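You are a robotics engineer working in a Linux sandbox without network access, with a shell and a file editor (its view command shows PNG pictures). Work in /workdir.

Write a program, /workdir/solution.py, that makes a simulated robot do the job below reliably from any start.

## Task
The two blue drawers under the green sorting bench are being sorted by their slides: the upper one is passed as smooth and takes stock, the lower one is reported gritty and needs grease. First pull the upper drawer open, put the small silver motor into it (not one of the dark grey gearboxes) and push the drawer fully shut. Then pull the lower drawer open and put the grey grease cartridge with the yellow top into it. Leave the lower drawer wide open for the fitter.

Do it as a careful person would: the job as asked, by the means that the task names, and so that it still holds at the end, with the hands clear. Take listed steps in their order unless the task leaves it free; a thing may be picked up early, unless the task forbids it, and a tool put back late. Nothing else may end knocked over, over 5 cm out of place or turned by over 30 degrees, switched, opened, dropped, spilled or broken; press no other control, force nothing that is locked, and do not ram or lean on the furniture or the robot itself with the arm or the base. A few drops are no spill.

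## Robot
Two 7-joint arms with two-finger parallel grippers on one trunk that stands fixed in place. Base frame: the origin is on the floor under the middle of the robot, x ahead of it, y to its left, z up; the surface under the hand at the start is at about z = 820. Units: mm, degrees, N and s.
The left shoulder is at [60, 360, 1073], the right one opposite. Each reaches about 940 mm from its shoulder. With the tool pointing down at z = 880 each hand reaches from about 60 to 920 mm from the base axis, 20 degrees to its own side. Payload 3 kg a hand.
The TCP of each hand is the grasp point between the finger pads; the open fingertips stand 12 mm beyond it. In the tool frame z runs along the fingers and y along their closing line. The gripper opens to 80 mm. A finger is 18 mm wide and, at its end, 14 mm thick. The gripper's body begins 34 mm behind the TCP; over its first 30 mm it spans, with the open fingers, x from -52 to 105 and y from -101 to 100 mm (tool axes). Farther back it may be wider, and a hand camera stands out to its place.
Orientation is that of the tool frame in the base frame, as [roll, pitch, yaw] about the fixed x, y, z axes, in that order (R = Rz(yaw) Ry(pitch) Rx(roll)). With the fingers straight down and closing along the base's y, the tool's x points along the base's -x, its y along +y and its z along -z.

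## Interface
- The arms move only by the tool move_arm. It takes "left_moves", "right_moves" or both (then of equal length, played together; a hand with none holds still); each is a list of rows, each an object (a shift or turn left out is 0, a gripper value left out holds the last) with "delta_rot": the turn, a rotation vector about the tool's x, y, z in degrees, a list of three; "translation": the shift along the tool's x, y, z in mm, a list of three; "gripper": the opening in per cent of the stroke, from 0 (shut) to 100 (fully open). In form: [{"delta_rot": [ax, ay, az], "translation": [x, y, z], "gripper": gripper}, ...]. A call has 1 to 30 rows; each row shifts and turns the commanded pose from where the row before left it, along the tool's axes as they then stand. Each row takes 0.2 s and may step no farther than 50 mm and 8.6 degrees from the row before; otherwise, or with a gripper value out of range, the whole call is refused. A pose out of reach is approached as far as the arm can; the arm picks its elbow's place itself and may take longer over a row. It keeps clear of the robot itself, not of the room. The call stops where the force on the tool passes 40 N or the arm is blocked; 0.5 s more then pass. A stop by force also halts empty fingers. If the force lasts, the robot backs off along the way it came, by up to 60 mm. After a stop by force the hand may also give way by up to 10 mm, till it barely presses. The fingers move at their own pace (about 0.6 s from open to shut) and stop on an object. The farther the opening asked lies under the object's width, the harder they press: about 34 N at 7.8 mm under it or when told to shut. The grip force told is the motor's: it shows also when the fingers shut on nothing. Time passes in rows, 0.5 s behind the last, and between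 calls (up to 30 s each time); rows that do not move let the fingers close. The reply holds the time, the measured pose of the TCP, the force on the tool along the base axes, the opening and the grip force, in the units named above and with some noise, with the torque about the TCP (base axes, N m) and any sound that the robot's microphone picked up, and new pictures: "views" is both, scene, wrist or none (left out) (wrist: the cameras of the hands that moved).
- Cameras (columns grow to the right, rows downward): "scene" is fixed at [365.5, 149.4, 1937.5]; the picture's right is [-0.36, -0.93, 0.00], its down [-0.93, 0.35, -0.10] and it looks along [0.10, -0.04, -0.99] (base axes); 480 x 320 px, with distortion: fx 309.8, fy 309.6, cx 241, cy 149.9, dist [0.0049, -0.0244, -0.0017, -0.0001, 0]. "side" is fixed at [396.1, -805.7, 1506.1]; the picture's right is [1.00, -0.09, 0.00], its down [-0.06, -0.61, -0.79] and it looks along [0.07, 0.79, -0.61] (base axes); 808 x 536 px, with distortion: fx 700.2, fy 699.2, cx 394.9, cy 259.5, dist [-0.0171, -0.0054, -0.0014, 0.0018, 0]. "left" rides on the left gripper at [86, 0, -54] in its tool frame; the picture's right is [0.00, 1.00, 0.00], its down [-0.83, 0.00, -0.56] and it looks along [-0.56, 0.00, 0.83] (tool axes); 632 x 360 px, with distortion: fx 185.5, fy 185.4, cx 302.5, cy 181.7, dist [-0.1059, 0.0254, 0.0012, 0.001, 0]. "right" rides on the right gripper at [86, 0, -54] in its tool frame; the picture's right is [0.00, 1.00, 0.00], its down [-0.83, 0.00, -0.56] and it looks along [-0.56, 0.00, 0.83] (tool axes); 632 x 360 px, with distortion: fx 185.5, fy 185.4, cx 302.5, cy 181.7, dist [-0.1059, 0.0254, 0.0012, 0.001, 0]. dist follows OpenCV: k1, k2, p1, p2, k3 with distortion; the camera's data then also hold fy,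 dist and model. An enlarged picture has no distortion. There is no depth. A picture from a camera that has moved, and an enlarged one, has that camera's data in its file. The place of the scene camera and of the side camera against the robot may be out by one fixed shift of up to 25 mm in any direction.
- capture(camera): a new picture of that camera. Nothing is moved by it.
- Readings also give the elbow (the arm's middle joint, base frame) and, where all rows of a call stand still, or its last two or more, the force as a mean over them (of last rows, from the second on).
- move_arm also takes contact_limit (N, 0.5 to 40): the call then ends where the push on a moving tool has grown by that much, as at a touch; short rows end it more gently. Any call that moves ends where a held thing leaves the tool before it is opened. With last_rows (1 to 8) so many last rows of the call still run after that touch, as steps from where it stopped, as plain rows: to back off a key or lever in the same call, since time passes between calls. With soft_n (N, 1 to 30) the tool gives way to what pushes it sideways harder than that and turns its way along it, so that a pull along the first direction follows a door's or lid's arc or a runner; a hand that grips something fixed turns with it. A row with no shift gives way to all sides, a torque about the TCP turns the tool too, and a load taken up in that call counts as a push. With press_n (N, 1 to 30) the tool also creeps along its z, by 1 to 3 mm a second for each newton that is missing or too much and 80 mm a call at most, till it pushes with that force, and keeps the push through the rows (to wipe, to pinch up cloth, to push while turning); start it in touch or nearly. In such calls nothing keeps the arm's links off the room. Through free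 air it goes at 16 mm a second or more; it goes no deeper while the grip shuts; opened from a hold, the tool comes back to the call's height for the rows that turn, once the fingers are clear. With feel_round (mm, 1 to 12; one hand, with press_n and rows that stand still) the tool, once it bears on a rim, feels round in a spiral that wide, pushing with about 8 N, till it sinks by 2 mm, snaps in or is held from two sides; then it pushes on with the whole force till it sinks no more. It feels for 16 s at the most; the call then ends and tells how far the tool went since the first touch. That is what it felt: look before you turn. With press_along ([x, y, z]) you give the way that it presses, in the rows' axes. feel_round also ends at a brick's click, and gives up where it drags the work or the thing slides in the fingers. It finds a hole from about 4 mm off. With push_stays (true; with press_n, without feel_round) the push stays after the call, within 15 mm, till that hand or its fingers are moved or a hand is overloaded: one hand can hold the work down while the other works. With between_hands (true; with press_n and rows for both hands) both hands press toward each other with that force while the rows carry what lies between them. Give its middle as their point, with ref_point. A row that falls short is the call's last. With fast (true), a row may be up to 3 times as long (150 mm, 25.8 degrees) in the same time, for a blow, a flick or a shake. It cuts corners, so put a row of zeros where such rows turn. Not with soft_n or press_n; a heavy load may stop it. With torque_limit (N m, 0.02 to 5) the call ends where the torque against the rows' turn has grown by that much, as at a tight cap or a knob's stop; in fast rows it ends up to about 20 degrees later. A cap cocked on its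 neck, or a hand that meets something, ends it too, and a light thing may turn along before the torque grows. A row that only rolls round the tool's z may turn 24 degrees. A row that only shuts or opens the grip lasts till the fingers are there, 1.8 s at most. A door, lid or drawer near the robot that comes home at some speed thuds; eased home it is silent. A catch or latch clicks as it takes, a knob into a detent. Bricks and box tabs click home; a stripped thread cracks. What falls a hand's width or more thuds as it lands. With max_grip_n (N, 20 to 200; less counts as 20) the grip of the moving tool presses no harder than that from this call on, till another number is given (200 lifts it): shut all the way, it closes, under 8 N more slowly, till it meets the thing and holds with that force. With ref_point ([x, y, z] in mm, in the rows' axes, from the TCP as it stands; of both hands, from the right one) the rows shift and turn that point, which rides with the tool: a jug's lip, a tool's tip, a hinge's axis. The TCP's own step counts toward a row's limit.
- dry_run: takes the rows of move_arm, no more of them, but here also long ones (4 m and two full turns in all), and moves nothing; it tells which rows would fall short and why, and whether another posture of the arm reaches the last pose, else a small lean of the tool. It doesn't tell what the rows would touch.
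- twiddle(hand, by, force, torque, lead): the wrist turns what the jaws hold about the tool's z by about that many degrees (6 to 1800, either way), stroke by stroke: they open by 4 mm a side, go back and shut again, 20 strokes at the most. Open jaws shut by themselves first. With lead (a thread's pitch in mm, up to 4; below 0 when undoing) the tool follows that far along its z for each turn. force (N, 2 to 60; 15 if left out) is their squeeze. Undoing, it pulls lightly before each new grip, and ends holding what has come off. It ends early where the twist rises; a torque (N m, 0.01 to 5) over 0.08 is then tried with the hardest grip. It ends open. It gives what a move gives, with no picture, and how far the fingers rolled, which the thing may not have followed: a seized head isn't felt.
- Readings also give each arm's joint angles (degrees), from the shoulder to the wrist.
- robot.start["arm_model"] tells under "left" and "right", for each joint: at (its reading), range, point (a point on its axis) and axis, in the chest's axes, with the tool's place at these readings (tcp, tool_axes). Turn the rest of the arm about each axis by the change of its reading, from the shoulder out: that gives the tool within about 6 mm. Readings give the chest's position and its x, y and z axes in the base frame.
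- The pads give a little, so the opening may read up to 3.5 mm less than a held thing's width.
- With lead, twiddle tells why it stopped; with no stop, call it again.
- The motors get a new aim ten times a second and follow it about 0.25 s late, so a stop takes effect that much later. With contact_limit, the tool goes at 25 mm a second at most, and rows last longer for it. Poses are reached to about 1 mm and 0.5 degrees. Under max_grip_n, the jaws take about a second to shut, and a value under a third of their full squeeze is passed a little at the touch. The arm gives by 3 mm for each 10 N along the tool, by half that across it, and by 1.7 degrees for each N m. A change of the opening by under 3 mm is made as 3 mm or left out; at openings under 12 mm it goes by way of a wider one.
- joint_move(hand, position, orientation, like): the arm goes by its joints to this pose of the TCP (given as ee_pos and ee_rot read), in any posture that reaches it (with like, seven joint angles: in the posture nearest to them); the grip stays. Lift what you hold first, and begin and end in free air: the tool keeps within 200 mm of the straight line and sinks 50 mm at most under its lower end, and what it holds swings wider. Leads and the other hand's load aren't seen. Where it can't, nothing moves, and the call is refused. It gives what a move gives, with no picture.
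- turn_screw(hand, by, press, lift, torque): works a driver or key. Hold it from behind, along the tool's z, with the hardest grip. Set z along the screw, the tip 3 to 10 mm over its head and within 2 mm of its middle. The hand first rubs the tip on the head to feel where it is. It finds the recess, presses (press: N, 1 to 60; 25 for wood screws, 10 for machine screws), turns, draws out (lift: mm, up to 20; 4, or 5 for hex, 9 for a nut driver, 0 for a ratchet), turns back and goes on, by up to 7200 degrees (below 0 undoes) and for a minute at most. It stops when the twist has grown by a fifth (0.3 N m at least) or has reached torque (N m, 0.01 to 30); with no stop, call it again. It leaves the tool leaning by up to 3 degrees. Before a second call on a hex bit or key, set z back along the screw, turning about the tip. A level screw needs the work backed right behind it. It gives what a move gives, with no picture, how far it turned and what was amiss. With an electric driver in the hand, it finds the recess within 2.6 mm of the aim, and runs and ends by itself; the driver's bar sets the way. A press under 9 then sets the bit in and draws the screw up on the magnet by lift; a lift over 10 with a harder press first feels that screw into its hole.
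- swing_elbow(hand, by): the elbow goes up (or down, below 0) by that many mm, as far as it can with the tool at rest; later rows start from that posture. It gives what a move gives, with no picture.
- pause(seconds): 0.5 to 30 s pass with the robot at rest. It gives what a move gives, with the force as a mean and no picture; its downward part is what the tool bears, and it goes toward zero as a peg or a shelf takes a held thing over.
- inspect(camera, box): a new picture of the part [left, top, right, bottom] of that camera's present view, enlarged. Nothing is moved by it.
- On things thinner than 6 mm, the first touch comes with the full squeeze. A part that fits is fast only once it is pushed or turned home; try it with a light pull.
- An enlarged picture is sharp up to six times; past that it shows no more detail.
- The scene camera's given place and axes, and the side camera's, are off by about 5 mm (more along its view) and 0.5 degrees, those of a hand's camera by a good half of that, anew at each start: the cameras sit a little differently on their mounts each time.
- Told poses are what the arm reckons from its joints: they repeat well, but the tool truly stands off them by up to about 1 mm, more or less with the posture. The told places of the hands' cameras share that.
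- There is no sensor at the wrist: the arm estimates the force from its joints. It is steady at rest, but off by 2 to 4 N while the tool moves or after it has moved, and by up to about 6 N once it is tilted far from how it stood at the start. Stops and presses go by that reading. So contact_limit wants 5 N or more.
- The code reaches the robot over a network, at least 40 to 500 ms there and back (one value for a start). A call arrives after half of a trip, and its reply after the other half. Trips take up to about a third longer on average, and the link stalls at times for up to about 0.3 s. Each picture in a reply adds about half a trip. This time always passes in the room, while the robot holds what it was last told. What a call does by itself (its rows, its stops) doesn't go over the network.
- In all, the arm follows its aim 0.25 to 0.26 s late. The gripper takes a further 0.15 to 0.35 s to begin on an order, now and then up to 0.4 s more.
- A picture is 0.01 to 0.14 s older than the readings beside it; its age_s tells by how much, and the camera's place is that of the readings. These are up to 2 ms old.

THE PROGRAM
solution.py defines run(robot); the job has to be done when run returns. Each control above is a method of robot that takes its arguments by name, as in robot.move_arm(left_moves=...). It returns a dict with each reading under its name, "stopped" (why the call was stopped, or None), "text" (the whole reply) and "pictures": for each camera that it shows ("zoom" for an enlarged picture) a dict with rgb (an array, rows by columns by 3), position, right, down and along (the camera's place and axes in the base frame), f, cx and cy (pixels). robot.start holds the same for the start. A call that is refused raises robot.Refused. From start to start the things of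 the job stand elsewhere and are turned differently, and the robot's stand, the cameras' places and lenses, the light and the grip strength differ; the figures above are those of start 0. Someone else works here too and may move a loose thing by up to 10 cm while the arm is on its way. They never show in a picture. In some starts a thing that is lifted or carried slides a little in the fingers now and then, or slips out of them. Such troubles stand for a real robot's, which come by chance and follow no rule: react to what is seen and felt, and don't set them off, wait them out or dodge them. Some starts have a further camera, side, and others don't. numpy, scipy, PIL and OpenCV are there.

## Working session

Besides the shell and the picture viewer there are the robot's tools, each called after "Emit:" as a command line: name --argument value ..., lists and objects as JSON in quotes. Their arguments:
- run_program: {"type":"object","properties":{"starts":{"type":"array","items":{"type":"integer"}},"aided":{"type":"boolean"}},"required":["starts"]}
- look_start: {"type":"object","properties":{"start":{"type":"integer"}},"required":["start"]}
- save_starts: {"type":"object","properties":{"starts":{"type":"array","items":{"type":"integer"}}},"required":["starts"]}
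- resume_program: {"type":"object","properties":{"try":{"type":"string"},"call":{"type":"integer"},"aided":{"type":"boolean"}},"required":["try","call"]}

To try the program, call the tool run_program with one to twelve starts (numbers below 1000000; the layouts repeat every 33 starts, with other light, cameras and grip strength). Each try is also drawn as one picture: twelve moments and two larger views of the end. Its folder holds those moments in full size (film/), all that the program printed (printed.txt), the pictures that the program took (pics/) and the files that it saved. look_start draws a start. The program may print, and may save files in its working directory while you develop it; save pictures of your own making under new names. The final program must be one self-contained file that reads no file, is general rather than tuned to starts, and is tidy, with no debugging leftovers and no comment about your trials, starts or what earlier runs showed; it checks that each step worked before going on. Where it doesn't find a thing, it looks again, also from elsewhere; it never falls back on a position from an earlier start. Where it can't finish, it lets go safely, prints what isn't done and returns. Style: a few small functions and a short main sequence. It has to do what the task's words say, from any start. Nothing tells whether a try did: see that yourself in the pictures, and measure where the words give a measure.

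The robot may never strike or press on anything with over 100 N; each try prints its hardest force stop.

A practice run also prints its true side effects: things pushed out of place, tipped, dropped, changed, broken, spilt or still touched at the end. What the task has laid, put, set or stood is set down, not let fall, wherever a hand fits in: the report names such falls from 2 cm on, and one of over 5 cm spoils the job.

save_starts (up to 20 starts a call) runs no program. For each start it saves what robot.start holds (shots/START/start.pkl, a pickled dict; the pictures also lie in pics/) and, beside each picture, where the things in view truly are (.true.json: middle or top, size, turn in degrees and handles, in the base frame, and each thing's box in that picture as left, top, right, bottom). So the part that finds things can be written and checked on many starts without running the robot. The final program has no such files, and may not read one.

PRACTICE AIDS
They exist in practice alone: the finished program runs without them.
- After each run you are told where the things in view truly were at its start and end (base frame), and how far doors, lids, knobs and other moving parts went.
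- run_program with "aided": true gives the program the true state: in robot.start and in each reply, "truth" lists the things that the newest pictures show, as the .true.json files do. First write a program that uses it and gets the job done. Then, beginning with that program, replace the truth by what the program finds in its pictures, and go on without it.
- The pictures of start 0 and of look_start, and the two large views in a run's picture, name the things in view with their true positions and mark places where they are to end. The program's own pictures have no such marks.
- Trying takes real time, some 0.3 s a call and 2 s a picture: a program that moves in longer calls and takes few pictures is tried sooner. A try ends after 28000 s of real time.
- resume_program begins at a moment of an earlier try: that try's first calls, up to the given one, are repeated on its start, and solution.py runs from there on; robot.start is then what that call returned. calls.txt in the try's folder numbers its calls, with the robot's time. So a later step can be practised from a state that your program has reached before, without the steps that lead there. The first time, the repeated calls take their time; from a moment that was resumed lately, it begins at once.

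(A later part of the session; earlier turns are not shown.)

```bash
cd /workdir && sed -n 1,420p solution.py
```

```text
"""Put the motor into the upper drawer and shut it; put the grease cartridge into the lower one and leave it open.

The bench and the things are found in the pictures of the hands' cameras. Every move is first rehearsed on a model of
the arms and the room, and its outcome is then checked by the fingers' opening, the force or a new picture.
"""
import collections
import functools
import itertools

import cv2
import numpy as np
from scipy import ndimage
from scipy.spatial.distance import cdist
from scipy.spatial.transform import Rotation

# ---------------------------------------------------------------- the arms

HANDS = ("left", "right")
UP = np.array([0.0, 0.0, 1.0])
SHOULDER = {"left": np.array([60.0, 360.0, 1073.0]), "right": np.array([60.0, -360.0, 1073.0])}
LINKS = [(0, 0, 0), (0, 0, -90), (0, 316, 90), (82.5, 0, 90), (-82.5, 384, -90), (0, 0, 90), (88, 0, 90)]
TOOL = np.array([[-1.0, 0, 0, 0], [0, -1, 0, 0], [0, 0, 1, 207], [0, 0, 0, 1]])
# Joint angles here (q) are SIGN * reading + ZERO, in degrees.
SIGN = {"left": np.array([-1, 1, -1, -1, -1, -1, -1]), "right": np.array([1, 1, 1, -1, 1, -1, 1])}
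ZERO = np.array([0, 0, 0, 0, 0, 180, 0])
RANGE = np.array([[-164, 164], [-99, 99], [-164, 164], [6, 174], [-164, 164], [-33, 179], [-209, 119]])

# The right arm as balls: link (7 is the tool), centre in that link's frame, radius. The left is its mirror image.
BALLS = np.array(
    [(0, 0, y, z, 64) for y, z in ((-75, 0), (-25, 0), (-25, -70), (0, -130), (0, -190), (0, -255))]
    + [(1, 0, y, z, 63) for y, z in ((0, 25), (0, 75), (-65, 35), (-120, 5), (-170, 0))]
    + [(2, x, y, z, 59) for x, y, z in ((0, 0, -95), (15, 8, -55), (50, 30, -25), (82, 20, 0), (82, 60, 0))]
    + [(3, x, y, z, 59) for x, y, z in ((0, 0, 20), (0, 0, 60), (-40, 35, 30), (-75, 65, 5), (-82, 105, 0))]
    + [(4, 0, y, z, r) for y, z, r in ((0, -230, 59), (25, -190, 54), (55, -155, 44), (76, -120, 38),
                                       (86, -85, 38), (88, -48, 42), (84, 0, 53), (45, 0, 54))]
    + [(5, x, y, z, r) for x, y, z, r in ((0, 0, 5, 53), (45, 12, 5, 53), (88, 42, 0, 50), (88, 5, 0, 48),
                                          (88, -32, 0, 48))]
    + [(7, 0, 0, -135, 48)] + [(7, x, -62, -123, 30) for x in (-14, 14)]
    + [(7, 0, y, -94, 34) for y in range(-72, 73, 24)] + [(7, 0, y, -59, 25) for y in range(-80, 81, 20)]
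    + [(7, x, y, -44, 10) for x in (-10, 10) for y in (-91, -60, -30, 0, 30, 60, 91)]
    + [(7, -40, y, z, 14) for y in (-9, 9) for z in (-52, -74, -96)]
    + [(7, x, y, z, 16) for y in (-9, 9) for x, z in ((91, -54), (76, -66), (96, -70), (50, -82))],
    float)
LINK, RADIUS = BALLS[:, 0].astype(int), BALLS[:, 4]
CENTRES = {"right": BALLS[:, 1:4],
           "left": BALLS[:, 1:4] * np.where(np.isin(LINK, (1, 3, 5))[:, None], (1, 1, -1), (1, -1, 1))}
FOLDS = np.nonzero((LINK[:, None] - LINK >= 4) | ((LINK[:, None] == 7) & (LINK == 4) & (BALLS[:, 3] < -100)))


def unit(v):
    return v / np.linalg.norm(v, axis=-1, keepdims=True)


def turn(axis, degrees):
    return Rotation.from_rotvec(np.radians(degrees) * np.asarray(axis, float)).as_matrix()


def link_step(i, degrees):
    """The frame of link i in the frame of the link before it, for an array of joint angles."""
    a, d, twist = LINKS[i]
    ct, st = np.cos(np.radians(twist)), np.sin(np.radians(twist))
    c, s = np.cos(np.radians(degrees)), np.sin(np.radians(degrees))
    step = np.zeros(np.shape(degrees) + (4, 4))
    step[..., :3, 0] = np.stack([c, s * ct, s * st], -1)
    step[..., :3, 1] = np.stack([-s, c * ct, c * st], -1)
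    step[..., 2] = 0, -st, ct, 0
    step[..., 3] = a, -d * st, d * ct, 1
    return step


def link_frames(hand, q):
    """The frames of the seven links and the tool, for each posture in q."""
    q = np.atleast_2d(q)
    frames = [link_step(0, q[:, 0])]
    frames[0][:, :3, 3] += SHOULDER[hand]
    for i in range(1, 7):
        frames.append(frames[-1] @ link_step(i, q[:, i]))
    return np.stack(frames + [frames[-1] @ TOOL], 1)


def balls(hand, frames):
    own = frames[:, LINK]
    return (own[..., :3, :3] @ CENTRES[hand][..., None])[..., 0] + own[..., :3, 3]


def joint_room(hand, q):
    """Degrees left to the nearest joint end."""
    reading = (q - ZERO) * SIGN[hand]
    return np.minimum(reading - RANGE[:, 0], RANGE[:, 1] - reading).min(-1)


def postures(hand, pos, rot, step=4.0):
    """Postures that put the tool at this pose, sampled over the last joint's angle."""
    q7 = SIGN[hand][6] * np.tile(np.arange(*RANGE[6], step), 2)
    flange = rot @ TOOL[:3, :3]
    rot6 = flange @ link_step(6, q7)[:, :3, :3].transpose(0, 2, 1)
    wrist = pos - TOOL[2, 3] * rot[:, 2] - LINKS[6][0] * rot6[:, :, 0]
    back = np.einsum("nji,nj->ni", rot6, SHOULDER[hand] - wrist)
    upper, fore, crank = LINKS[2][1], LINKS[4][1], LINKS[3][0]
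    l1, l2 = np.hypot(upper, crank), np.hypot(fore, crank)
    with np.errstate(invalid="ignore"):
        bend = np.arccos(((back ** 2).sum(1) - l1 ** 2 - l2 ** 2) / (2 * l1 * l2))
        q4 = -bend - np.arctan(crank / upper) - np.arctan(crank / fore)
        across = crank - crank * np.cos(q4) - upper * np.sin(q4)
        along = crank * np.sin(q4) - upper * np.cos(q4) - fore
        branch = np.repeat([1, -1], len(q7) // 2)
        q6 = np.arctan2(back[:, 0], back[:, 1]) + branch * np.arccos(along / np.hypot(back[:, 0], back[:, 1]))
    q5 = np.arctan2(back[:, 2] / across, (back[:, 0] * np.cos(q6) - back[:, 1] * np.sin(q6)) / across)
    q4, q5, q6 = np.degrees(q4), np.degrees(q5), np.degrees(q6) % 360
    rot3 = rot6 @ (link_step(3, q4) @ link_step(4, q5) @ link_step(5, q6))[:, :3, :3].transpose(0, 2, 1)
    found = []
    for s in (1, -1):
        q123 = np.degrees([np.arctan2(s * rot3[:, 1, 2], s * rot3[:, 0, 2]),
                           s * np.arccos(np.clip(rot3[:, 2, 2], -1, 1)),
                           np.arctan2(s * rot3[:, 2, 1], -s * rot3[:, 2, 0])])
        found.append(np.column_stack([*q123, q4, q5, q6, q7]))
    q = np.vstack(found)
    return q[joint_room(hand, q) > 0]


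def follow(hand, q, pos, rot):
    """Bring the postures q to a pose nearby with the least joint motion; also tells which got there."""
    for i in range(4):
        frames = link_frames(hand, q)
        tool = frames[:, 7]
        spin = np.cross(tool[:, :3, :3], np.broadcast_to(rot, (len(q), 3, 3)), axis=1).sum(2) / 2
        error = np.hstack([(pos - tool[:, :3, 3]) / 300, spin])
        if i == 3:
            return q, np.abs(error).max(1) < 0.002
        axes = frames[:, :7, :3, 2]
        jac = np.concatenate([np.cross(axes, tool[:, None, :3, 3] - frames[:, :7, :3, 3]) / 300, axes], 2)
        push = np.linalg.solve(jac.transpose(0, 2, 1) @ jac + 1e-4 * np.eye(6), error[..., None])
        q = q + np.degrees(jac @ push)[..., 0]


def tool_axes(heading, tilt, roll=0):
    """Fingers tilted from straight down toward a heading; at roll 0 the camera is on the near side."""
    return turn(UP, heading) @ turn((0, 1, 0), -tilt) @ np.diag([-1.0, 1, -1]) @ turn(UP, roll)


def between(a, b, step=20.0, degrees=4.0):
    """Poses along the straight way from pose a to pose b, without a itself."""
    spin = Rotation.from_matrix(a[1].T @ b[1]).as_rotvec(degrees=True)
    n = int(np.ceil(max(np.linalg.norm(b[0] - a[0]) / step, np.linalg.norm(spin) / degrees, 1)))
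    return [(a[0] + (b[0] - a[0]) * t, a[1] @ turn(spin, t)) for t in np.arange(1, n + 1) / n]


# ---------------------------------------------------------------- the room

# Bench coordinates: into the bench from the shut handles, to the left of their middle, height.
BENCH_Z, TRAY_RIM, EDGE, MAT_EDGE, MAT_END = 820, 836, 10, 17, 245
UPPER, LOWER = 0, 1
HANDLE_Z = (704, 570.5)
FRONT, HALF_WIDTH, WALL, TRAVEL = 36, 213, 203, 416
WALL_TOP, FLOOR = 46, -56  # heights from the drawer's handle
OVERHANGS = ((EDGE, 795), (FRONT, 772), (-10, HANDLE_Z[UPPER]), (FRONT, 638))  # edges that hide a drawer's back
TOP = np.array([(EDGE, -400, BENCH_Z), (600, 360, BENCH_Z)])  # the part of the top where things may be
FURNITURE = [
    ((-3000, -3000, 0), (3000, 3000, 380)),  # the arms stay well off the floor
    ((EDGE, -3000, 790), (800, 3000, BENCH_Z)),  # top
    ((60, -400, BENCH_Z), (600, 320, TRAY_RIM)),  # wherever the tray may lie
    ((FRONT, -225, 495), (520, 225, 790)),  # drawer case
    ((EDGE, 225, 0), (110, 400, 790)),  # legs
    ((350, -860, 820), (720, -400, 990)), ((100, -1500, 820), (480, -950, 1080)),  # bin and carton to the right
    ((110, 370, 820), (330, 530, 895)), ((100, 650, 820), (480, 1100, 1060)),  # bin and carton to the left
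    ((580, -1500, 1130), (950, 1500, 1400)),  # shelf
    ((-1600, -1200, 0), (-930, -200, 1800)), ((-1500, -100, 0), (-1000, 700, 800))]  # across the aisle
# The robot's own plate, pedestal and mast, in the base frame.
PLATE = ((-215, -505, 680), (152, 505, 740))
TRUNK = [PLATE, ((-80, -80, 0), (80, 80, 700)), ((-200, -35, 740), (-130, 35, 1700)),
         ((-220, -70, 1450), (-30, 70, 1750))]
MOVING = LINK >= 2
SPARE = np.where(LINK == 7, 0, 10)


def box_gap(points, boxes):
    """Distance from each point to the nearest box; below 0 inside one."""
    boxes = np.array(boxes, float)
    out = np.maximum(boxes[:, 0] - points[..., None, :], points[..., None, :] - boxes[:, 1])
    return (np.linalg.norm(np.maximum(out, 0), axis=-1) + np.minimum(out.max(-1), 0)).min(-1)


def box_on(place, floor, span, height):
    return np.array([(*(place[:2] - span / 2), floor), (*(place[:2] + span / 2), floor + height)])


def drawer_boxes(drawer, out):
    """Handle, front, side walls and floor of a drawer that is out by so much."""
    z, face = HANDLE_Z[drawer], FRONT - out
    return [((-5 - out, -62, z - 5), (face, 62, z + 5)),
            ((face, -HALF_WIDTH, z - 66), (face + 18, HALF_WIDTH, z + 64)),
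            ((face, -WALL - 3, z - 66), (FRONT, -WALL + 3, z + WALL_TOP)),
            ((face, WALL - 3, z - 66), (FRONT, WALL + 3, z + WALL_TOP)),
            ((face, -WALL, z - 66), (FRONT, WALL, z + FLOOR))]


class Bench:
    """Where the bench stands, how far its drawers are out, and what loose things stand on it."""

    def __init__(self, origin, heading):
        self.origin, self.heading, self.axes = np.array([*origin[:2], 0.0]), heading, turn(UP, heading)
        self.out = [0.0, 0.0]
        self.loose = {}

    def to_base(self, point):
        return self.origin + np.asarray(point, float) @ self.axes.T

    def from_base(self, point):
        return (point - self.origin) @ self.axes

    def boxes(self):
        return (FURNITURE + drawer_boxes(UPPER, self.out[UPPER]) + drawer_boxes(LOWER, self.out[LOWER])
                + list(self.loose.values()))

    def shows(self, places, floor, picture):
        """Which places lie over the bench top or over a drawer's floor at that height, in the camera's sight."""
        v, u, z = np.moveaxis(places, -1, 0)
        if floor == BENCH_Z:
            return box_gap(places * (1, 1, 0) + BENCH_Z * UP, [TOP]) <= 0
        drawer, eye = UPPER if floor > HANDLE_Z[LOWER] else LOWER, self.from_base(picture["position"])
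        lips = [(lip, height) for lip, height in OVERHANGS if height > HANDLE_Z[drawer]]
        in_sight = np.all([v + (eye[0] - v) * (height - z) / (eye[2] - z) < lip for lip, height in lips], 0)
        return (v > FRONT + 18 - self.out[drawer]) & (np.abs(u) < WALL - 3) & in_sight


# ---------------------------------------------------------------- seeing

CAMERA = np.array([86.0, 0.0, -54.0])  # in the tool's frame
PAD, PAD_SPAN = np.array([9.0, 0.0, -4.1]), 98.1  # midway between the open pads' outer corners, and their distance


def project(picture, points):
    """Pixels of points in the base frame; those that are not in the picture get -1."""
    local = (points - picture["position"]) @ np.array([picture["right"], picture["down"], picture["along"]]).T
    depth = np.maximum(local[..., 2], 1e-3)
    x, y = local[..., 0] / depth, local[..., 1] / depth
    k1, k2, p1, p2, k3 = picture.get("dist", np.zeros(5))
    r2 = x * x + y * y
    radial = 1 + r2 * (k1 + r2 * (k2 + r2 * k3))
    column = picture["cx"] + picture["f"] * (x * radial + 2 * p1 * x * y + p2 * (r2 + 2 * x * x))
    row = picture["cy"] + picture.get("fy", picture["f"]) * (y * radial + p1 * (r2 + 2 * y * y) + 2 * p2 * x * y)
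    rows, columns = picture["rgb"].shape[:2]
    seen = (r2 < 5) & (column >= 0) & (column <= columns - 1) & (row >= 0) & (row <= rows - 1)
    return np.where(seen[..., None], np.stack([column, row], -1), -1)


def colours_at(picture, points):
    """The colours at a grid of points in the base frame, and which of them are in the picture."""
    pixels = project(picture, points).astype(np.float32)
    rgb = picture["rgb"].astype(np.float32)
    return cv2.remap(rgb, pixels[..., 0], pixels[..., 1], cv2.INTER_LINEAR), pixels[..., 0] >= 0


def camera_shift(picture, rot):
    """How far a hand's camera sits off its told place, in tool axes, from where the open fingers' pads show."""
    corners = []
    for side in (-1, 1):
        places = np.stack(np.meshgrid(PAD[0], side * np.arange(30, 62, 0.1), np.arange(-24, 20, 0.1)), -1)[:, 0]
        grey = colours_at(picture, picture["position"] + (places - CAMERA) @ rot.T)[0].min(-1)
        outward, forward = (ndimage.gaussian_filter(np.log(grey + 40), 6, order=o) for o in ((1, 0), (0, 1)))
        straight = sum(np.roll(outward, -t, 1) for t in range(20, 110, 10))
        slanted = sum(np.roll(outward - forward, (t, t), (0, 1)) for t in range(10, 60, 10))
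        marks = np.maximum(straight, 0) * slanted
        corners.append(places[marks >= 0.95 * marks.max()].mean(0))
    span = corners[1] - corners[0]
    shift = PAD - CAMERA - PAD_SPAN / span[1] * (np.mean(corners, 0) - CAMERA)
    return shift if abs(span[2]) < 2 and np.abs(shift).max() < 12 else np.zeros(3)


def level_view(picture, bench, middle, reach, scale):
    """The picture laid onto a level patch round a point (bench coordinates), at so many mm a cell.

    Gives the colours, which cells the camera sees, and each cell's place."""
    spans = [c + np.arange(-r, r + scale / 2, scale) for c, r in zip(middle, np.broadcast_to(reach, 2))]
    places = np.stack(np.meshgrid(*spans, [middle[2]], indexing="ij"), -1)[:, :, 0]
    return *colours_at(picture, bench.to_base(places)), places


def is_green(colours):
    red, green, blue = np.moveaxis(ndimage.gaussian_filter(colours, (1, 1, 0)), -1, 0)
    return (green > 1.3 * red + 4) & (green > blue + 2)


def find_edge(pictures):
    """The bench's heading and a point on the front edge of its green mat, or None."""
    mat, border, inward = [], [], []
    for picture in pictures:
        colours, seen, places = level_view(picture, Bench((0, 0), 0), (500, 0, BENCH_Z), (700, 900), 3)
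        green = is_green(colours)
        slope = np.stack([ndimage.gaussian_filter(green * 1.0, 3, order=o) for o in ((1, 0), (0, 1))], -1)
        rim = green & ~ndimage.binary_erosion(green) & ndimage.binary_erosion(seen, iterations=6)
        rim &= np.linalg.norm(slope, axis=-1) > 0.08
        mat.append(places[green][::20, :2])
        border.append(places[rim][:, :2])
        inward.append(unit(slope[rim]))
    mat, border, inward = np.vstack(mat), np.vstack(border), np.vstack(inward)
    support, line = 100, None
    for heading in np.arange(-100, 100, 0.5):
        normal = turn(UP, heading)[:2, 0]
        facing = border[inward @ normal > 0.9]
        counts = ndimage.uniform_filter1d(np.histogram(facing @ normal, np.arange(150, 1200, 2))[0] * 7.0, 7)
        distance = 151 + 2 * counts.argmax()
        if counts.max() > support and (mat @ normal < distance - 30).mean() < 0.05:
            support, line = counts.max(), (normal, facing[np.abs(facing @ normal - distance) < 9])
    if line is None:
        return None
    dx, dy, x, y = cv2.fitLine(line[1].astype(np.float32), cv2.DIST_HUBER, 2, 0.01, 0.001).ravel().tolist()
    normal = np.array([dy, -dx]) * np.sign(line[0] @ (dy, -dx))
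    return np.degrees(np.arctan2(normal[1], normal[0])), np.array([x, y, 0])


def handle_marks(picture, bench, middle, reach):
    """For each place in a level patch, how much it looks like the middle of a bright handle bar."""
    colours, seen, places = level_view(picture, bench, middle, np.add(reach, (20, 130)), 1.0)
    shine = np.log(ndimage.gaussian_filter(colours[..., 0], (2.5, 2)) + 25)
    ridge = np.clip(shine - np.maximum(np.roll(shine, 13, 0), np.roll(shine, -13, 0)), 0, 1)
    ridge *= ndimage.minimum_filter(seen, (35, 9))
    beyond = ndimage.uniform_filter1d(ndimage.maximum_filter1d(ridge, 7, 0), 40, 1)
    marks = ndimage.uniform_filter1d(ridge, 118, 1) - (np.roll(beyond, 85, 1) + np.roll(beyond, -85, 1)) / 2
    return marks[20:-20, 130:-130], places[20:-20, 130:-130]


def find_bench(pictures):
    """The bench, from the edge of its mat and the two shut handles under it, or None."""
    edge = find_edge(pictures)
    if edge is None:
        return None
    bench = Bench(edge[1] - MAT_EDGE * turn(UP, edge[0])[:, 0], edge[0])
    votes = 0
    for picture, z in itertools.product(pictures, HANDLE_Z):
        marks, places = handle_marks(picture, bench, (0, 0, z), (22, 800))
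        votes = votes + ndimage.gaussian_filter1d(np.maximum(marks.max(0), 0), 4)
    if votes.max() < 0.7:
        return None
    return Bench(bench.to_base((0, places[0, votes.argmax(), 1], 0)), edge[0])


# ---------------------------------------------------------------- finding the motor and the cartridge

# Where the fingertips go (bench coordinates), the height of the underside, and the heading if it lies, else None.
Sighting = collections.namedtuple("Sighting", "grip base axis")
Kind = collections.namedtuple("Kind", "name find width height")


def yellow_spot(picture, bench, middle, reach, floor, radius):
    """The middle of the plainest round yellow spot of about this radius in a level patch, or None."""
    colours, seen, places = level_view(picture, bench, middle, reach + 2 * radius + 8, 1.0)
    red, green, blue = np.moveaxis(colours, -1, 0)
    yellow = np.maximum(np.minimum(red, 1.25 * green) - blue, 0) / (red + green + blue + 40) * (red > 0.95 * green)
    yellow = ndimage.gaussian_filter(yellow * seen, 1.5)
    far = round(1.3 * radius + 7)
    apart = np.hypot(*np.mgrid[-far:far + 1, -far:far + 1])
    marks = cv2.erode(yellow, np.uint8(apart < radius - 3)) - cv2.dilate(yellow, np.uint8(np.abs(apart - far) < 0.6))
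    marks *= bench.shows(places, floor, picture) & (np.abs(places - middle).max(-1) <= reach)
    if marks.max() < 0.05:
        return None
    near = np.linalg.norm(places - places.reshape(-1, 3)[marks.argmax()], axis=-1) < far
    return places[near & (yellow > yellow[near].max() / 2)].mean(0)


def sighting(picture, bench, place, floor, axis, width, tips):
    """A thing that is to be gripped with the fingertips so high over the floor, or over the tray where that is."""
    colours, seen, places = level_view(picture, bench, (*place[:2], floor), width / 2 + 32, 1.0)
    away = places[..., :2] - place[:2]
    away = np.linalg.norm(away, axis=-1) if axis is None else np.abs(away @ turn(UP, axis)[:2, 1])
    round_it = seen & (away > width / 2 + 8) & (places[..., 0] > MAT_EDGE + 5) & (places[..., 1] < MAT_END - 5)
    if floor == BENCH_Z and (round_it & ~is_green(colours)).sum() > 0.1 * round_it.sum():
        return Sighting(np.array([*place[:2], max(floor + tips, TRAY_RIM + 1.5)]), floor + 2, axis)
    return Sighting(np.array([*place[:2], floor + tips]), floor, axis)


def find_motor(picture, bench, middle, reach):
    """The motor, by its brass pinion and the silver body round or beside it."""
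    floor = middle[2]
    pinion = yellow_spot(picture, bench, (*middle[:2], floor + 35), reach, floor, 4)
    if pinion is None:
        return None
    colours, _, places = level_view(picture, bench, pinion - 8 * UP, 40, 0.5)
    shine, away = colours.min(-1), (places - pinion)[..., :2]
    silver = np.clip(shine / (np.median(shine) + 15) - 1.1, 0, 0.2) * 5
    if silver[np.abs(np.linalg.norm(away, axis=-1) - 8) < 2.5].mean() > 0.6:
        return sighting(picture, bench, pinion, floor, None, MOTOR.width, 8)
    pinion = pinion + (pinion - bench.from_base(picture["position"])) * 21 / (picture["position"][2] - pinion[2])
    colours, _, places = level_view(picture, bench, pinion, 40, 0.5)
    slope = sum(k * ndimage.gaussian_filter(colours.min(-1), 1.5, order=o) for k, o in ((1, (1, 0)), (1j, (0, 1))))

    def squareness(axis):
        """How strong the edges are that run along or across a heading, where the body would then lie."""
        body = np.abs((places - pinion) @ turn(UP, axis) - (19, 0, 0)).max(-1) < 15
        return (np.abs(slope[body]) * (0.5 + np.cos(4 * (np.angle(slope[body]) - np.radians(axis))))).mean()

    axis = max(range(0, 360, 3), key=squareness)
    return sighting(picture, bench, pinion + 19 * turn(UP, axis)[:, 0], floor, axis, MOTOR.width, 3)


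def oblong_marks(picture, bench, middle, reach, axis):
    """For each place in a level patch, how much a lying cartridge along a heading stands out there from its shadow."""
    scale, turned = 1.0 if reach < 100 else 2.0, Bench(bench.to_base(middle), bench.heading + axis)
    colours, seen, places = level_view(picture, turned, (0, 0, middle[2]), reach + 55, scale)
    grey = np.where(seen, colours.min(-1), np.median(colours[seen].min(-1)))
    if middle[2] > BENCH_Z:  # the mat and the black tray count alike
        grey = np.maximum(grey, 0.7 * np.percentile(colours[seen][:, 1], 75))
    shade = ndimage.gaussian_filter(np.log(grey + 25), 1.5 / scale)

    def patches(size, *offsets):
        values = ndimage.uniform_filter(shade, np.round(np.divide(size, scale)).astype(int))
        return np.array([np.roll(values, np.round(np.divide(by, scale)).astype(int), (0, 1)) for by in offsets])

    halves = patches((24, 16), (-26, 0), (26, 0))
    sides = halves[[0, 0, 1, 1]] - patches((24, 4), (-26, -20), (-26, 20), (26, -20), (26, 20))
    ends = patches((6, 18), (-40, 0), (40, 0)) - patches((6, 18), (-50, 0), (50, 0))
    waist = patches((26, 18), (0, 0)) - patches((26, 4), (0, -20), (0, 20)).min(0)
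    even = 1 - np.clip(2 * np.abs(halves[0] - halves[1]) - 0.4, 0, 1)
    marks = even / (1 / np.maximum(np.vstack([sides, ends + 0.02, waist]), 1e-3)).mean(0)
    return marks * ndimage.minimum_filter(seen, int(20 / scale)), bench.from_base(turned.to_base(places))


def find_cartridge(picture, bench, middle, reach):
    """The cartridge: by its yellow top where it stands, by its outline where it lies."""
    floor = middle[2]
```

```bash
cd /workdir && sed -n 420,760p solution.py
```

```text
    floor = middle[2]
    top = yellow_spot(picture, bench, (*middle[:2], floor + CARTRIDGE.height - 3), reach + 70, floor, 14)
    if top is not None:
        return sighting(picture, bench, top, floor, None, CARTRIDGE.width, CARTRIDGE.height - 38)
    best, middle = (0.15, None, None), np.array([*middle[:2], floor + CARTRIDGE.width / 2])
    for axis in range(0, 180, 4):
        marks, places = oblong_marks(picture, bench, middle, reach, axis)
        marks *= bench.shows(places, floor, picture) & (np.linalg.norm(places - middle, axis=-1) <= reach)
        if marks.max() > best[0]:
            best = marks.max(), places.reshape(-1, 3)[marks.argmax()], axis
    return None if best[1] is None else sighting(picture, bench, best[1], floor, best[2], CARTRIDGE.width, 5)


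MOTOR = Kind("motor", find_motor, 24.3, 37)
CARTRIDGE = Kind("grease cartridge", find_cartridge, 35.5, 90)


# ---------------------------------------------------------------- moving

PARKED = {hand: SIGN[hand] * (-10, -18, 0, 100, 0, 98, -10) + ZERO for hand in HANDS}


class Stuck(Exception):
    """A step of the job that could not be done."""


class Rig:
    """The robot with its latest readings, and the bench as far as it is known."""

    def __init__(self, robot):
        self.robot, self.readings, self.bench = robot, dict(robot.start), None
        self.random = np.random.default_rng(0)
        self.shifts = {hand: camera_shift(robot.start["pictures"][hand], self.pose(hand)[1]) for hand in HANDS}

    def call(self, control, **arguments):
        reply = getattr(self.robot, control)(**arguments)
        self.readings.update(reply)
        return reply

    def pose(self, hand):
        angles = self.readings[hand + "_ee_rot"]
        return np.array(self.readings[hand + "_ee_pos"]), Rotation.from_euler("xyz", angles, degrees=True).as_matrix()

    def posture(self, hand):
        return SIGN[hand] * self.readings[hand + "_joint angles"] + ZERO

    def width(self, hand):
        return self.readings[hand + "_width"]

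    def corrected(self, hand, picture):
        """A picture from a hand's camera, with that camera's true place."""
        return dict(picture, position=picture["position"] + self.pose(hand)[1] @ self.shifts[hand])


def other(hand):
    return HANDS[1 - HANDS.index(hand)]


def clearance(rig, hand, q, fingers=False, beside=None):
    """For each posture, the least gap between the arm and the room, the trunk, itself and the other arm.

    The other arm counts as parked unless its posture is given."""
    frames = link_frames(hand, q)
    centres = balls(hand, frames)
    i, j = FOLDS
    folded = np.linalg.norm(centres[:, i] - centres[:, j], axis=-1) - RADIUS[i] - RADIUS[j] - 5
    centres, radius = centres[:, MOVING], (RADIUS + SPARE)[MOVING]
    if fingers:
        tips = frames[:, 7:, :3, 3] + np.array([[-40], [0], [40]]) * frames[:, 7:, :3, 1] - 5 * frames[:, 7:, :3, 2]
        centres, radius = np.hstack([centres, tips]), np.r_[radius, 20, 20, 20]
    gaps = np.minimum(box_gap(rig.bench.from_base(centres), rig.bench.boxes()), box_gap(centres, TRUNK) - 10)
    rest = balls(other(hand), link_frames(other(hand), PARKED[other(hand)] if beside is None else beside))[0]
    apart = cdist(centres.reshape(-1, 3), rest) - RADIUS - 20
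    gaps = np.minimum(gaps, apart.min(1).reshape(gaps.shape))
    return np.minimum((gaps - radius).min(1), folded.min(1))


def rehearse(rig, hand, q, margin, poses, least, fingers=False):
    """Take the postures q through the poses as the arm would, dropping those whose margin falls under least.

    A margin is the worst of gap, joint room and joint speed so far. Gives who is left, where, and their margins."""
    left = np.arange(len(q))
    for pose in poses:
        if not len(left):
            break
        new, reached = follow(hand, q, *pose)
        ease = np.minimum(2 * joint_room(hand, new) - 4, 36 - 2 * np.abs(new - q).max(1))
        margin = np.minimum(np.minimum(margin, ease), clearance(rig, hand, new, fingers))
        keep = reached & (margin >= least)
        left, q, margin = left[keep], new[keep], margin[keep]
    return left, q, margin


def entries(rig, hand, pose, step=6.0):
    """The postures at a pose in free air that the arm can travel to, and their margins."""
    q = postures(hand, *pose, step)
    q = q[joint_room(hand, q) > 4]
    margin = clearance(rig, hand, q, fingers=True) if len(q) else np.zeros(0)
    return q[margin > 8], np.full((margin > 8).sum(), 25.0)


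def effort(rig, hand, q):
    """How far the postures lie from the present one and from the easy parked one, in units of margin."""
    return (np.abs(q - rig.posture(hand)).sum(-1) + np.abs(q - PARKED[hand]).sum(-1)) / 120


def find_route(rig, hand, goal):
    """A chain of postures from the present one to the goal whose straight joint moves all stay clear."""
    ends = np.array([rig.posture(hand), goal])
    gap = functools.partial(clearance, rig, hand, fingers=True, beside=rig.posture(other(hand)))
    slack = np.minimum(gap(ends) - 2, 30)

    def free(a, b):
        q = np.linspace(a, b, int(np.abs(b - a).max() / 2) + 2)
        needed = np.minimum((slack + cdist(q, ends, "chebyshev")).min(1), 30)
        return all((gap(q[k::4]) >= needed[k::4]).all() for k in range(min(4, len(q))))

    def shortened(route):
        skip = next(k for k in range(len(route) - 1, 0, -1) if k == 1 or free(route[0], route[k]))
        return [route[0]] + (shortened(route[skip:]) if skip < len(route) - 1 else [route[-1]])

    def straightened(route):
        for _ in range(4):
            route = [q for a, b in itertools.pairwise(route) for q in np.linspace(a, b, 5)[:-1]] + [route[-1]]
            route = shortened(route[::-1])
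        return route

    if free(*ends):
        return list(ends)
    trees = [[[ends[0]]], [[ends[1]]]]
    for attempt in range(1500):
        grown, opposite = trees[attempt % 2], trees[1 - attempt % 2]
        aim = ends[0] + rig.random.random() * (ends[1] - ends[0]) + rig.random.normal(0, 20 + attempt / 20, 7)
        branch = min(grown, key=lambda b: np.abs(b[-1] - aim).sum())
        aim = branch[-1] + (aim - branch[-1]) * min(1, 35 / np.abs(aim - branch[-1]).max())
        if joint_room(hand, aim) < 4 or not free(branch[-1], aim):
            continue
        grown.append(branch + [aim])
        meeting = min(opposite, key=lambda b: np.abs(b[-1] - aim).sum())
        if free(aim, meeting[-1]):
            route = grown[-1] + meeting[::-1]
            return straightened(route[::-1] if attempt % 2 else route)
    return None


def hop(rig, hand, q):
    """One move by the joints. Tells whether it was made without a stop."""
    tool = link_frames(hand, q)[0, 7]
    try:
        return not rig.call("joint_move", hand=hand, position=tool[:3, 3].tolist(),
                            orientation=Rotation.from_matrix(tool[:3, :3]).as_euler("xyz", degrees=True).tolist(),
                            like=((q - ZERO) * SIGN[hand]).tolist())["stopped"]
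    except rig.robot.Refused:
        return False


def swing(rig, hand, goal):
    """Move an arm by its joints to a posture, round whatever is in the way. Tells whether it got there."""
    if np.abs(goal - rig.posture(hand)).max() < 4:
        return True
    for stride in (45, 15):
        route = find_route(rig, hand, goal)
        if route is None:
            return False
        if all(hop(rig, hand, q) for a, b in itertools.pairwise(route)
               for q in np.linspace(a, b, int(np.abs(b - a).max() / stride) + 2)[1:]):
            return True
    return False


def travel(rig, hand, goal):
    """Park the other arm and bring this one to a posture."""
    return swing(rig, other(hand), PARKED[other(hand)]) and swing(rig, hand, goal)


def rows_along(start, poses):
    return [{"translation": (a[1].T @ (b[0] - a[0])).tolist(),
             "delta_rot": Rotation.from_matrix(a[1].T @ b[1]).as_rotvec(degrees=True).tolist()}
            for a, b in itertools.pairwise([start] + poses)]


def glide(rig, hand, *corners, step=25.0, **options):
    """Move the tool in straight lines through some poses. Tells whether it went there without a stop."""
    start = rig.pose(hand)
    poses = [pose for a, b in itertools.pairwise([start, *corners]) for pose in between(a, b, step, step / 4) + [b]]
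    rows = rows_along(start, poses[:-1])
    return not any(rig.call("move_arm", **{hand + "_moves": rows[k:k + 30]}, **options)["stopped"]
                   for k in range(0, len(rows), 30))


def set_jaws(rig, hand, width):
    rig.call("move_arm", **{hand + "_moves": [{"gripper": width / 0.8}, {}]})


# ---------------------------------------------------------------- choosing poses

BACK_OFF = 60


def bearing(hand, point):
    away = point - SHOULDER[hand]
    return np.degrees(np.arctan2(away[1], away[0]))


def backed_off(pose, by=BACK_OFF):
    return pose[0] - by * pose[1][:, 2], pose[1]


def viewpoints(rig, point, distance, lean):
    """Hands and postures whose camera looks down on a point (bench coordinates), the best first.

    The line of sight leans into the bench by so many degrees, and farther away from the shoulder if need be."""
    target, found = rig.bench.to_base(point), []
    for hand, more, roll in itertools.product(HANDS, (0, 12, 24, 36), range(0, 360, 45)):
        sight = turn(rig.bench.axes[:, 1], -lean) @ tool_axes(bearing(hand, target), more, roll)
        rot = sight @ turn((0, 1, 0), 18)
        q, _ = entries(rig, hand, (target - distance * sight[:, 2] - rot @ CAMERA, rot), 12)
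        if len(q):
            margin = np.minimum(np.minimum(clearance(rig, hand, q, fingers=True), 2 * joint_room(hand, q)), 35)
            merit = margin / 3 - more / 2 - effort(rig, hand, q)
            found.append((merit.max(), hand, q[merit.argmax()]))
    return [choice[1:] for choice in sorted(found, key=lambda choice: -choice[0])]


Hold = collections.namedtuple("Hold", "hand posture point rot until on_handle")


def drawer_grips(bench, drawer):
    """Ways to grip a drawer, on its handle or on a side wall: the point when it is shut, and the tool's axes."""
    z = HANDLE_Z[drawer]
    for pitch, yaw, roll in itertools.product((0, 10, 20), (0, -20, 20, -35, 35, -50, 50), (90, -90)):
        rot = tool_axes(bench.heading, 90 - pitch, roll)
        yield np.array([0, 0, z]), turn(rot[:, 1], yaw) @ rot, True
    for side, back, tilt, roll in itertools.product((-1, 1), (80, 140, 200), (0, -20, 20), (0, 180)):
        yield np.array([back, side * WALL, z + WALL_TOP - 8]), tool_axes(bench.heading, tilt, roll), False


def grip_pose(bench, point, rot, out):
    return bench.to_base(point - (out, 0, 0)), rot


def plan_holds(rig, drawer, goal):
    """Grips that move a drawer toward being out by goal, those that get it farthest first."""
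    bench, found = rig.bench, []
    begin = bench.out[drawer]
    stations = np.linspace(begin, goal, int(abs(goal - begin) / 20) + 2)[1:]
    for hand, (point, rot, on_handle) in itertools.product(HANDS, drawer_grips(bench, drawer)):
        bench.out[drawer], best = begin, None
        grip = grip_pose(bench, point, rot, begin)
        first, margin = entries(rig, hand, backed_off(grip), 8)
        left, q, margin = rehearse(rig, hand, first, margin, between(backed_off(grip), grip), 5)
        for out in stations:
            bench.out[drawer], first = out, first[left]
            grip = grip_pose(bench, point, rot, out)
            left, q, margin = rehearse(rig, hand, q, margin, [grip], 5)
            if not len(left):
                break
            free, _, spare = rehearse(rig, hand, q, margin, between(grip, backed_off(grip, 40)), 5)
            if len(free):
                merit = abs(out - begin) / 5 + 10 * (out == goal) + 10 * on_handle + np.minimum(spare, 18)
                merit -= effort(rig, hand, first[left][free])
                best = merit.max(), Hold(hand, first[left][free][merit.argmax()], point, rot, out, on_handle)
        found += [best] if best else []
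    bench.out[drawer] = begin
    return [hold for _, hold in sorted(found, key=lambda choice: -choice[0])]


def free_travel(bench, drawer):
    """How far a drawer can come out before it nears the robot's trunk."""
    front = np.array([(v, u, HANDLE_Z[drawer]) for v, half in ((FRONT, HALF_WIDTH), (-5, 62))
                      for u in np.linspace(-half, half, 15)])
    return next((out for out in range(0, TRAVEL, 5) if box_gap(bench.to_base(front - (out, 0, 0)), TRUNK).min() < 30),
                TRAVEL)


Carry = collections.namedtuple("Carry", "hand posture grasp way place")
# From roomy to cramped: the margin asked for, how far short of a thing's middle, how far askew to a lying one.
LEEWAYS = ((10, 0, 0), (3, 0, 0), (3, 3, 20), (3, 7, 20), (3, 0, 32), (3, 0, 44))


def grasps(bench, thing, short, skew):
    """Hands and poses that take a thing between level jaws, the most upright first."""
    for tilt, hand in itertools.product((0, 12, 22, 28, 33, 37, 41, 45), HANDS):
        point = bench.to_base(thing.grip)
        point -= short * turn(UP, bearing(hand, point))[:, 0]
        if thing.axis is None:
            headings = [bearing(hand, point) + swerve for swerve in (0, 15, -15, 40, -40)]
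            headings += [bench.heading + square for square in (0, 90, -90, 180)]
        else:
            headings = [bench.heading + thing.axis + end + by for by in {0, skew, -skew} for end in (0, 180)]
        over_tips = 12 * np.cos(np.radians(tilt)) + 9 * np.sin(np.radians(tilt))
        for roll, heading in itertools.product((180, 0), headings):
            yield hand, (point + over_tips * UP, tool_axes(heading, tilt, roll))


def set_downs(bench, drawer, hand, grasp, rise):
    """Poses that stand a held thing, as it was, on the floor of the open drawer; the middle first."""
    middle = (FRONT + 18 - bench.out[drawer] - 5) / 2
    for spin, du, dv in itertools.product((0, 30, -30, 60, -60, 90, -90, 135, -135), (0, 60, -60, 115, -115),
                                          (0, 0.3, -0.3)):
        point = bench.to_base((middle * (1 + dv), du, HANDLE_Z[drawer] + FLOOR + rise))
        yield point, turn(UP, bearing(hand, point) - bearing(hand, grasp[0]) + spin) @ grasp[1]


def carry_way(bench, grasp, place, height):
    """The corners of a way that stays over the bench and the drawer: up, to the bench's edge, over the place."""
    start, end = bench.from_base(grasp[0]), bench.from_base(place[0])
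    lifted = (bench.to_base((*start[:2], height)), grasp[1])
    above = (bench.to_base((*end[:2], height)), place[1])
    if start[2] < BENCH_Z or abs(start[1]) < 100:
        return [lifted, above]
    edge = bench.to_base((np.clip(start[0], 45, 80), np.clip(start[1], -100, 100), height))
    share = np.linalg.norm(edge - lifted[0]) / (np.linalg.norm(edge - lifted[0]) + np.linalg.norm(edge - above[0]))
    spin = Rotation.from_matrix(grasp[1].T @ place[1]).as_rotvec(degrees=True)
    return [lifted, (edge, grasp[1] @ turn(spin, share)), above]


def plan_carries(rig, thing, drawer):
    """Ways to take a thing and set it down in the open drawer, the roomy ones first."""
    bench = rig.bench
    low = thing.base + 25 if thing.base < BENCH_Z else TRAY_RIM + 12
    for least, hand, grasp in ((least, *option) for least, *off in LEEWAYS for option in grasps(bench, thing, *off)):
        first, margin = entries(rig, hand, backed_off(grasp), 3)
        taken, q, margin = rehearse(rig, hand, first, margin, between(backed_off(grasp), grasp, 8), least)
        if not len(taken):
            continue
        rise = grasp[0][2] - thing.base
        places = (place for place in set_downs(bench, drawer, hand, grasp, rise)
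                  if (clearance(rig, hand, postures(hand, *place, 12)) > least + 5).any())
        for higher, place in itertools.product((0, 40, 95), itertools.islice(places, 8)):
            way = carry_way(bench, grasp, place, low + higher + rise)
            left, now, spare = rehearse(rig, hand, q, margin, between(grasp, way[0], 8), least)
            over = [pose for a, b in itertools.pairwise(way) for pose in between(a, b, 15)]
            carried, now, spare = rehearse(rig, hand, now, spare, over, least, fingers=True)
            down = between(way[-1], place) + between(place, backed_off(place))
            done, _, spare = rehearse(rig, hand, now, spare, down, least)
            if len(done):
                options = first[taken[left][carried][done]]
                yield Carry(hand, options[(spare - effort(rig, hand, options)).argmax()], grasp, way, place)
                break
```

```bash
cd /workdir && sed -n 760,1030p solution.py
```

```text
# ---------------------------------------------------------------- looking

def snapshot(rig, hand):
    return rig.corrected(hand, rig.call("capture", camera=hand)["pictures"][hand])


def close_up(rig, hand, point, radius):
    """An enlarged picture of what lies within a radius of a point (bench coordinates)."""
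    picture, target = snapshot(rig, hand), rig.bench.to_base(point)
    size = np.array(picture["rgb"].shape[1::-1])
    half = radius * picture["f"] / ((target - picture["position"]) @ picture["along"])
    half = size * np.clip(half / size[1], 1 / 12, 1 / 2)
    middle = np.clip(project(picture, target), half, size - half)
    box = np.r_[middle - half, middle + half].round().astype(int).tolist()
    return rig.corrected(hand, rig.call("inspect", camera=hand, box=box)["pictures"]["zoom"])


def look_down(rig, point, distance, radius, lean=0):
    """An enlarged picture from over a point (bench coordinates), or None if no hand gets there."""
    hand = next((hand for hand, q in viewpoints(rig, point, distance, lean)[:8] if travel(rig, hand, q)), None)
    return hand and close_up(rig, hand, point, radius)


def survey(rig):
    """Find the bench in the hands' first pictures, or else in more of them, from higher up and farther back."""
    pictures = [rig.corrected(hand, rig.robot.start["pictures"][hand]) for hand in HANDS]
    for spin in (25, -50, 25, None):
        rig.bench = find_bench(pictures)
        if rig.bench:
            return
        if spin is None:
            raise Stuck("the drawers are nowhere to be seen")
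        for hand in HANDS:
            pos, rot = rig.pose(hand)
            glide(rig, hand, (pos + (-50, 0, 20), turn(UP, spin) @ rot))
            pictures.append(snapshot(rig, hand))


def sight_handle(rig, drawer):
    """Measure anew how far a drawer is out, and where along the bench it sits, by its handle."""
    bench, z = rig.bench, HANDLE_Z[drawer]
    for lean in (15, 30, 5):
        picture = look_down(rig, np.array([-bench.out[drawer], 0, z]), 380, 300, lean)
        if picture:
            marks, places = handle_marks(picture, bench, (-TRAVEL / 2, 0, z), (TRAVEL / 2 + 15, 20))
            if marks.max() > 0.22:
                bench.out[drawer] = -places.reshape(-1, 3)[marks.argmax(), 0]
                return
    raise Stuck("the drawer's handle is nowhere to be seen")


def look_for(rig, kind, spot, distance, reach):
    """Look for a thing round a spot on the bench or on a drawer's floor."""
    lean = 0 if spot[2] == BENCH_Z else np.clip(np.degrees(np.arctan2(spot[0] + 20, 140)), 0, 50)
    picture = look_down(rig, spot + 25 * UP, distance, max(0.8 * reach, 70), lean)
    return picture and kind.find(picture, rig.bench, spot, reach)


def search(rig, kind):
    """Look the bench and the open drawer over for a thing, beginning where it was last, and then look closely."""
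    bench = rig.bench
    near = np.mean(bench.loose[kind], 0) if kind in bench.loose else (150, 0, BENCH_Z)
    spots = [(v, u, BENCH_Z) for v in (150, 400) for u in (-240, -40, 160)]
    spots += [(v, u, z + FLOOR) for z, out in zip(HANDLE_Z, bench.out) if out > 100
              for v in (-out / 2, -40, 120) for u in (0, -140, 140)]
    bench.loose[kind] = TOP + [0 * UP, kind.height * UP]
    for spot in sorted(np.array(spots, float), key=lambda spot: np.linalg.norm((spot - near) * (1, 1, 2))):
        thing = look_for(rig, kind, spot, 380, 230)
        thing = thing and look_for(rig, kind, np.array([*thing.grip[:2], spot[2]]), 330, 50)
        if thing:
            span, height = (kind.width, kind.height) if thing.axis is None else (kind.height, kind.width)
            bench.loose[kind] = box_on(thing.grip, thing.base, span + 20, height)
            return thing
    raise Stuck(f"the {kind.name} is nowhere to be seen")


# ---------------------------------------------------------------- the drawers

GIVE = 8  # sideways force at which the hand gives way to a drawer


def take_hold(rig, drawer, hold):
    """Close the fingers on a drawer's handle or wall. Tells whether they hold it."""
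    hand, grip = hold.hand, grip_pose(rig.bench, hold.point, hold.rot, rig.bench.out[drawer])
    if not (glide(rig, hand, backed_off(grip)) and glide(rig, hand, grip, step=10, contact_limit=12)):
        return False
    rig.call("move_arm", **{hand + "_moves": [{"gripper": 0}] + [{}] * 5}, soft_n=GIVE)
    return holds_drawer(rig, hold)


def holds_drawer(rig, hold):
    least, most = (6, 15) if hold.on_handle else (0.8, 8)
    return least < rig.width(hold.hand) < most


def shift_drawer(rig, drawer, hand, goal, step, **options):
    """Move a held drawer along its runners until it is out by goal. Gives why it stopped short, if it did."""
    bench, (start, rot) = rig.bench, rig.pose(hand)
    way = bench.out[drawer] - goal
    shares = np.sin(np.linspace(0, np.pi, min(int(abs(way) / step * 1.6) + 2, 30) + 2)[1:-1])
    rows = [{"translation": (rot.T @ bench.axes[:, 0] * way * share / shares.sum()).tolist()} for share in shares]
    reply = rig.call("move_arm", **{hand + "_moves": rows}, **options)
    bench.out[drawer] -= (rig.pose(hand)[0] - start) @ bench.axes[:, 0]
    return reply["stopped"]


def let_go(rig, hand, width):
    """Open the fingers and draw them back."""
    set_jaws(rig, hand, width)
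    glide(rig, hand, backed_off(rig.pose(hand), 45), step=12)


def push_home(rig, drawer, hand):
    """Ease a held drawer onto its stop. Tells whether it is back where it was shut, with the hand pressing on it."""
    bench = rig.bench
    for push in (20, 20, 26, 32):
        limit = float(np.clip(push + np.dot(rig.readings[hand + "_ft_force"], bench.axes[:, 0]), 6, 35))
        stopped = shift_drawer(rig, drawer, hand, bench.out[drawer] - 12, 0.6, contact_limit=limit)
        if bench.out[drawer] < (1.5 if stopped else -1.5):  # a weak grip slides on past the stop
            return True
    return bool(stopped) and bench.out[drawer] < 7


def work_drawer(rig, drawer, goal):
    """Move a drawer toward being out by goal, as far as one grip allows. Tells whether the grip held."""
    hold = next((hold for hold in plan_holds(rig, drawer, goal)[:10] if travel(rig, hold.hand, hold.posture)), None)
    if hold is None:
        raise Stuck("the drawer is out of reach")
    set_jaws(rig, hold.hand, 40)
    held = take_hold(rig, drawer, hold)
    if held:
        shift_drawer(rig, drawer, hold.hand, hold.until or 3, 12, soft_n=GIVE)
        held = holds_drawer(rig, hold) and (hold.until > 0 or push_home(rig, drawer, hold.hand))
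    if held and hold.until == 0:
        rig.bench.out[drawer] = 0.0
    let_go(rig, hold.hand, 40)
    return held


def slide(rig, drawer, goal, tolerance):
    """Pull or push a drawer, in as many grips as it takes, till it is out by goal."""
    for _ in range(8):
        if not work_drawer(rig, drawer, goal):
            sight_handle(rig, drawer)
        elif abs(rig.bench.out[drawer] - goal) <= tolerance:
            return
    raise Stuck(f"the drawer stays out by {rig.bench.out[drawer]:.0f} mm")


def open_drawer(rig, drawer, out, tolerance):
    slide(rig, drawer, min(out, free_travel(rig.bench, drawer)), tolerance)


def shut_drawer(rig, drawer):
    slide(rig, drawer, 0, 0)


# ---------------------------------------------------------------- putting things away

def raised(pose, by):
    return pose[0] + by * UP, pose[1]


def still_there(rig, hand, kind, thing):
    """Whether a standing thing is where it was seen, now that the hand is close to it."""
    if thing.axis is not None:
        return True
    top = np.array([*thing.grip[:2], thing.base + kind.height - 3])
    floor = BENCH_Z if thing.base >= BENCH_Z else thing.base
    spot = yellow_spot(close_up(rig, hand, top, 35), rig.bench, top, 15, floor, 4 if kind is MOTOR else 14)
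    return spot is not None and np.linalg.norm(spot - top) < 7


def holds(rig, hand, kind):
    return kind.width - 5 < rig.width(hand) < kind.width + 16


def pick_up(rig, kind, carry):
    """Close the fingers on a thing. If they don't get it, they let go and draw back."""
    hand = carry.hand
    if glide(rig, hand, backed_off(carry.grasp, 20), step=10, contact_limit=8):
        glide(rig, hand, carry.grasp, step=3, contact_limit=8)
    if np.linalg.norm(rig.pose(hand)[0] - carry.grasp[0]) < 5:
        set_jaws(rig, hand, 0)
        if holds(rig, hand, kind):
            return True
    let_go(rig, hand, kind.width + 30)
    return False


def set_down(rig, kind, carry):
    """Carry a held thing to its place and lower it till it rests. Tells whether it stayed in hand so long."""
    hand = carry.hand
    if not glide(rig, hand, *carry.way, raised(carry.place, 25), step=20):
        set_jaws(rig, hand, 0)
    if rig.width(hand) > 2:  # a thing that has slid may still hang by a thin part
        depth = rig.pose(hand)[0][2] - carry.place[0][2] + 17
        glide(rig, hand, raised(rig.pose(hand), -depth), step=2.5, contact_limit=6)
    arrived = holds(rig, hand, kind) and np.linalg.norm(rig.pose(hand)[0] - carry.place[0]) < 30
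    let_go(rig, hand, kind.width + 32)
    glide(rig, hand, raised(rig.pose(hand), 40))
    return arrived


def reach_for(rig, kind, thing, drawer):
    """Bring an open hand before a thing. Gives the way it will carry it, or None if there is none."""
    box = rig.bench.loose.pop(kind)
    carries = plan_carries(rig, thing, drawer)
    if kind is MOTOR and thing.axis is not None:  # it is short enough to be taken any way round
        carries = itertools.chain(carries, plan_carries(rig, thing._replace(axis=None), drawer))
    carries = list(itertools.islice(carries, 4))
    rig.bench.loose[kind] = box
    carry = next((carry for carry in carries if travel(rig, carry.hand, carry.posture)), None)
    if carry:
        set_jaws(rig, carry.hand, kind.width + 44)
        glide(rig, carry.hand, backed_off(carry.grasp))
    return carry


def stow(rig, kind, drawer):
    """Put a thing into an open drawer. If it gets away or falls, find it again and set it down anew."""
    bench, rests = rig.bench, False
    for _ in range(12):
        thing = search(rig, kind)
        inside = thing.base < BENCH_Z
        carry = None if inside and rests else reach_for(rig, kind, thing, drawer)
        if carry is None and inside:
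            if not rests:
                print(f"The {kind.name} slipped into the drawer and stays where it fell: the hand doesn't fit there.")
            del bench.loose[kind]
            return
        if carry is None:
            raise Stuck(f"the {kind.name} is out of reach")
        if still_there(rig, carry.hand, kind, thing) and pick_up(rig, kind, carry):
            rests = set_down(rig, kind, carry)
            over = bench.from_base(rig.pose(carry.hand)[0])
            bench.loose[kind] = box_on(over, BENCH_Z if over[0] > EDGE else HANDLE_Z[drawer] + FLOOR, 0, 0)
    raise Stuck(f"the {kind.name} keeps getting away")


# ---------------------------------------------------------------- the job

def withdraw(rig):
    """Open whatever fingers are still shut, and park both arms."""
    for hand in HANDS:
        if rig.width(hand) < 38:
            let_go(rig, hand, 60)
    for hand in HANDS:
        swing(rig, hand, PARKED[hand])


def run(robot):
    rig = Rig(robot)
    steps = [("find the drawers", survey),
             ("find the grease cartridge", search, CARTRIDGE),
             ("open the upper drawer", open_drawer, UPPER, 340, 45),
             ("put the motor into it", stow, MOTOR, UPPER),
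             ("shut the upper drawer", shut_drawer, UPPER),
             ("open the lower drawer wide", open_drawer, LOWER, 410, 25),
             ("put the grease cartridge into it", stow, CARTRIDGE, LOWER)]
    for k, (_, step, *arguments) in enumerate(steps):
        try:
            step(rig, *arguments)
        except (Stuck, robot.Refused) as trouble:
            print(f"Stopped, since {trouble}. Not done: {'; '.join(name for name, *_ in steps[k:])}.")
            break
    if rig.bench:
        withdraw(rig)
```

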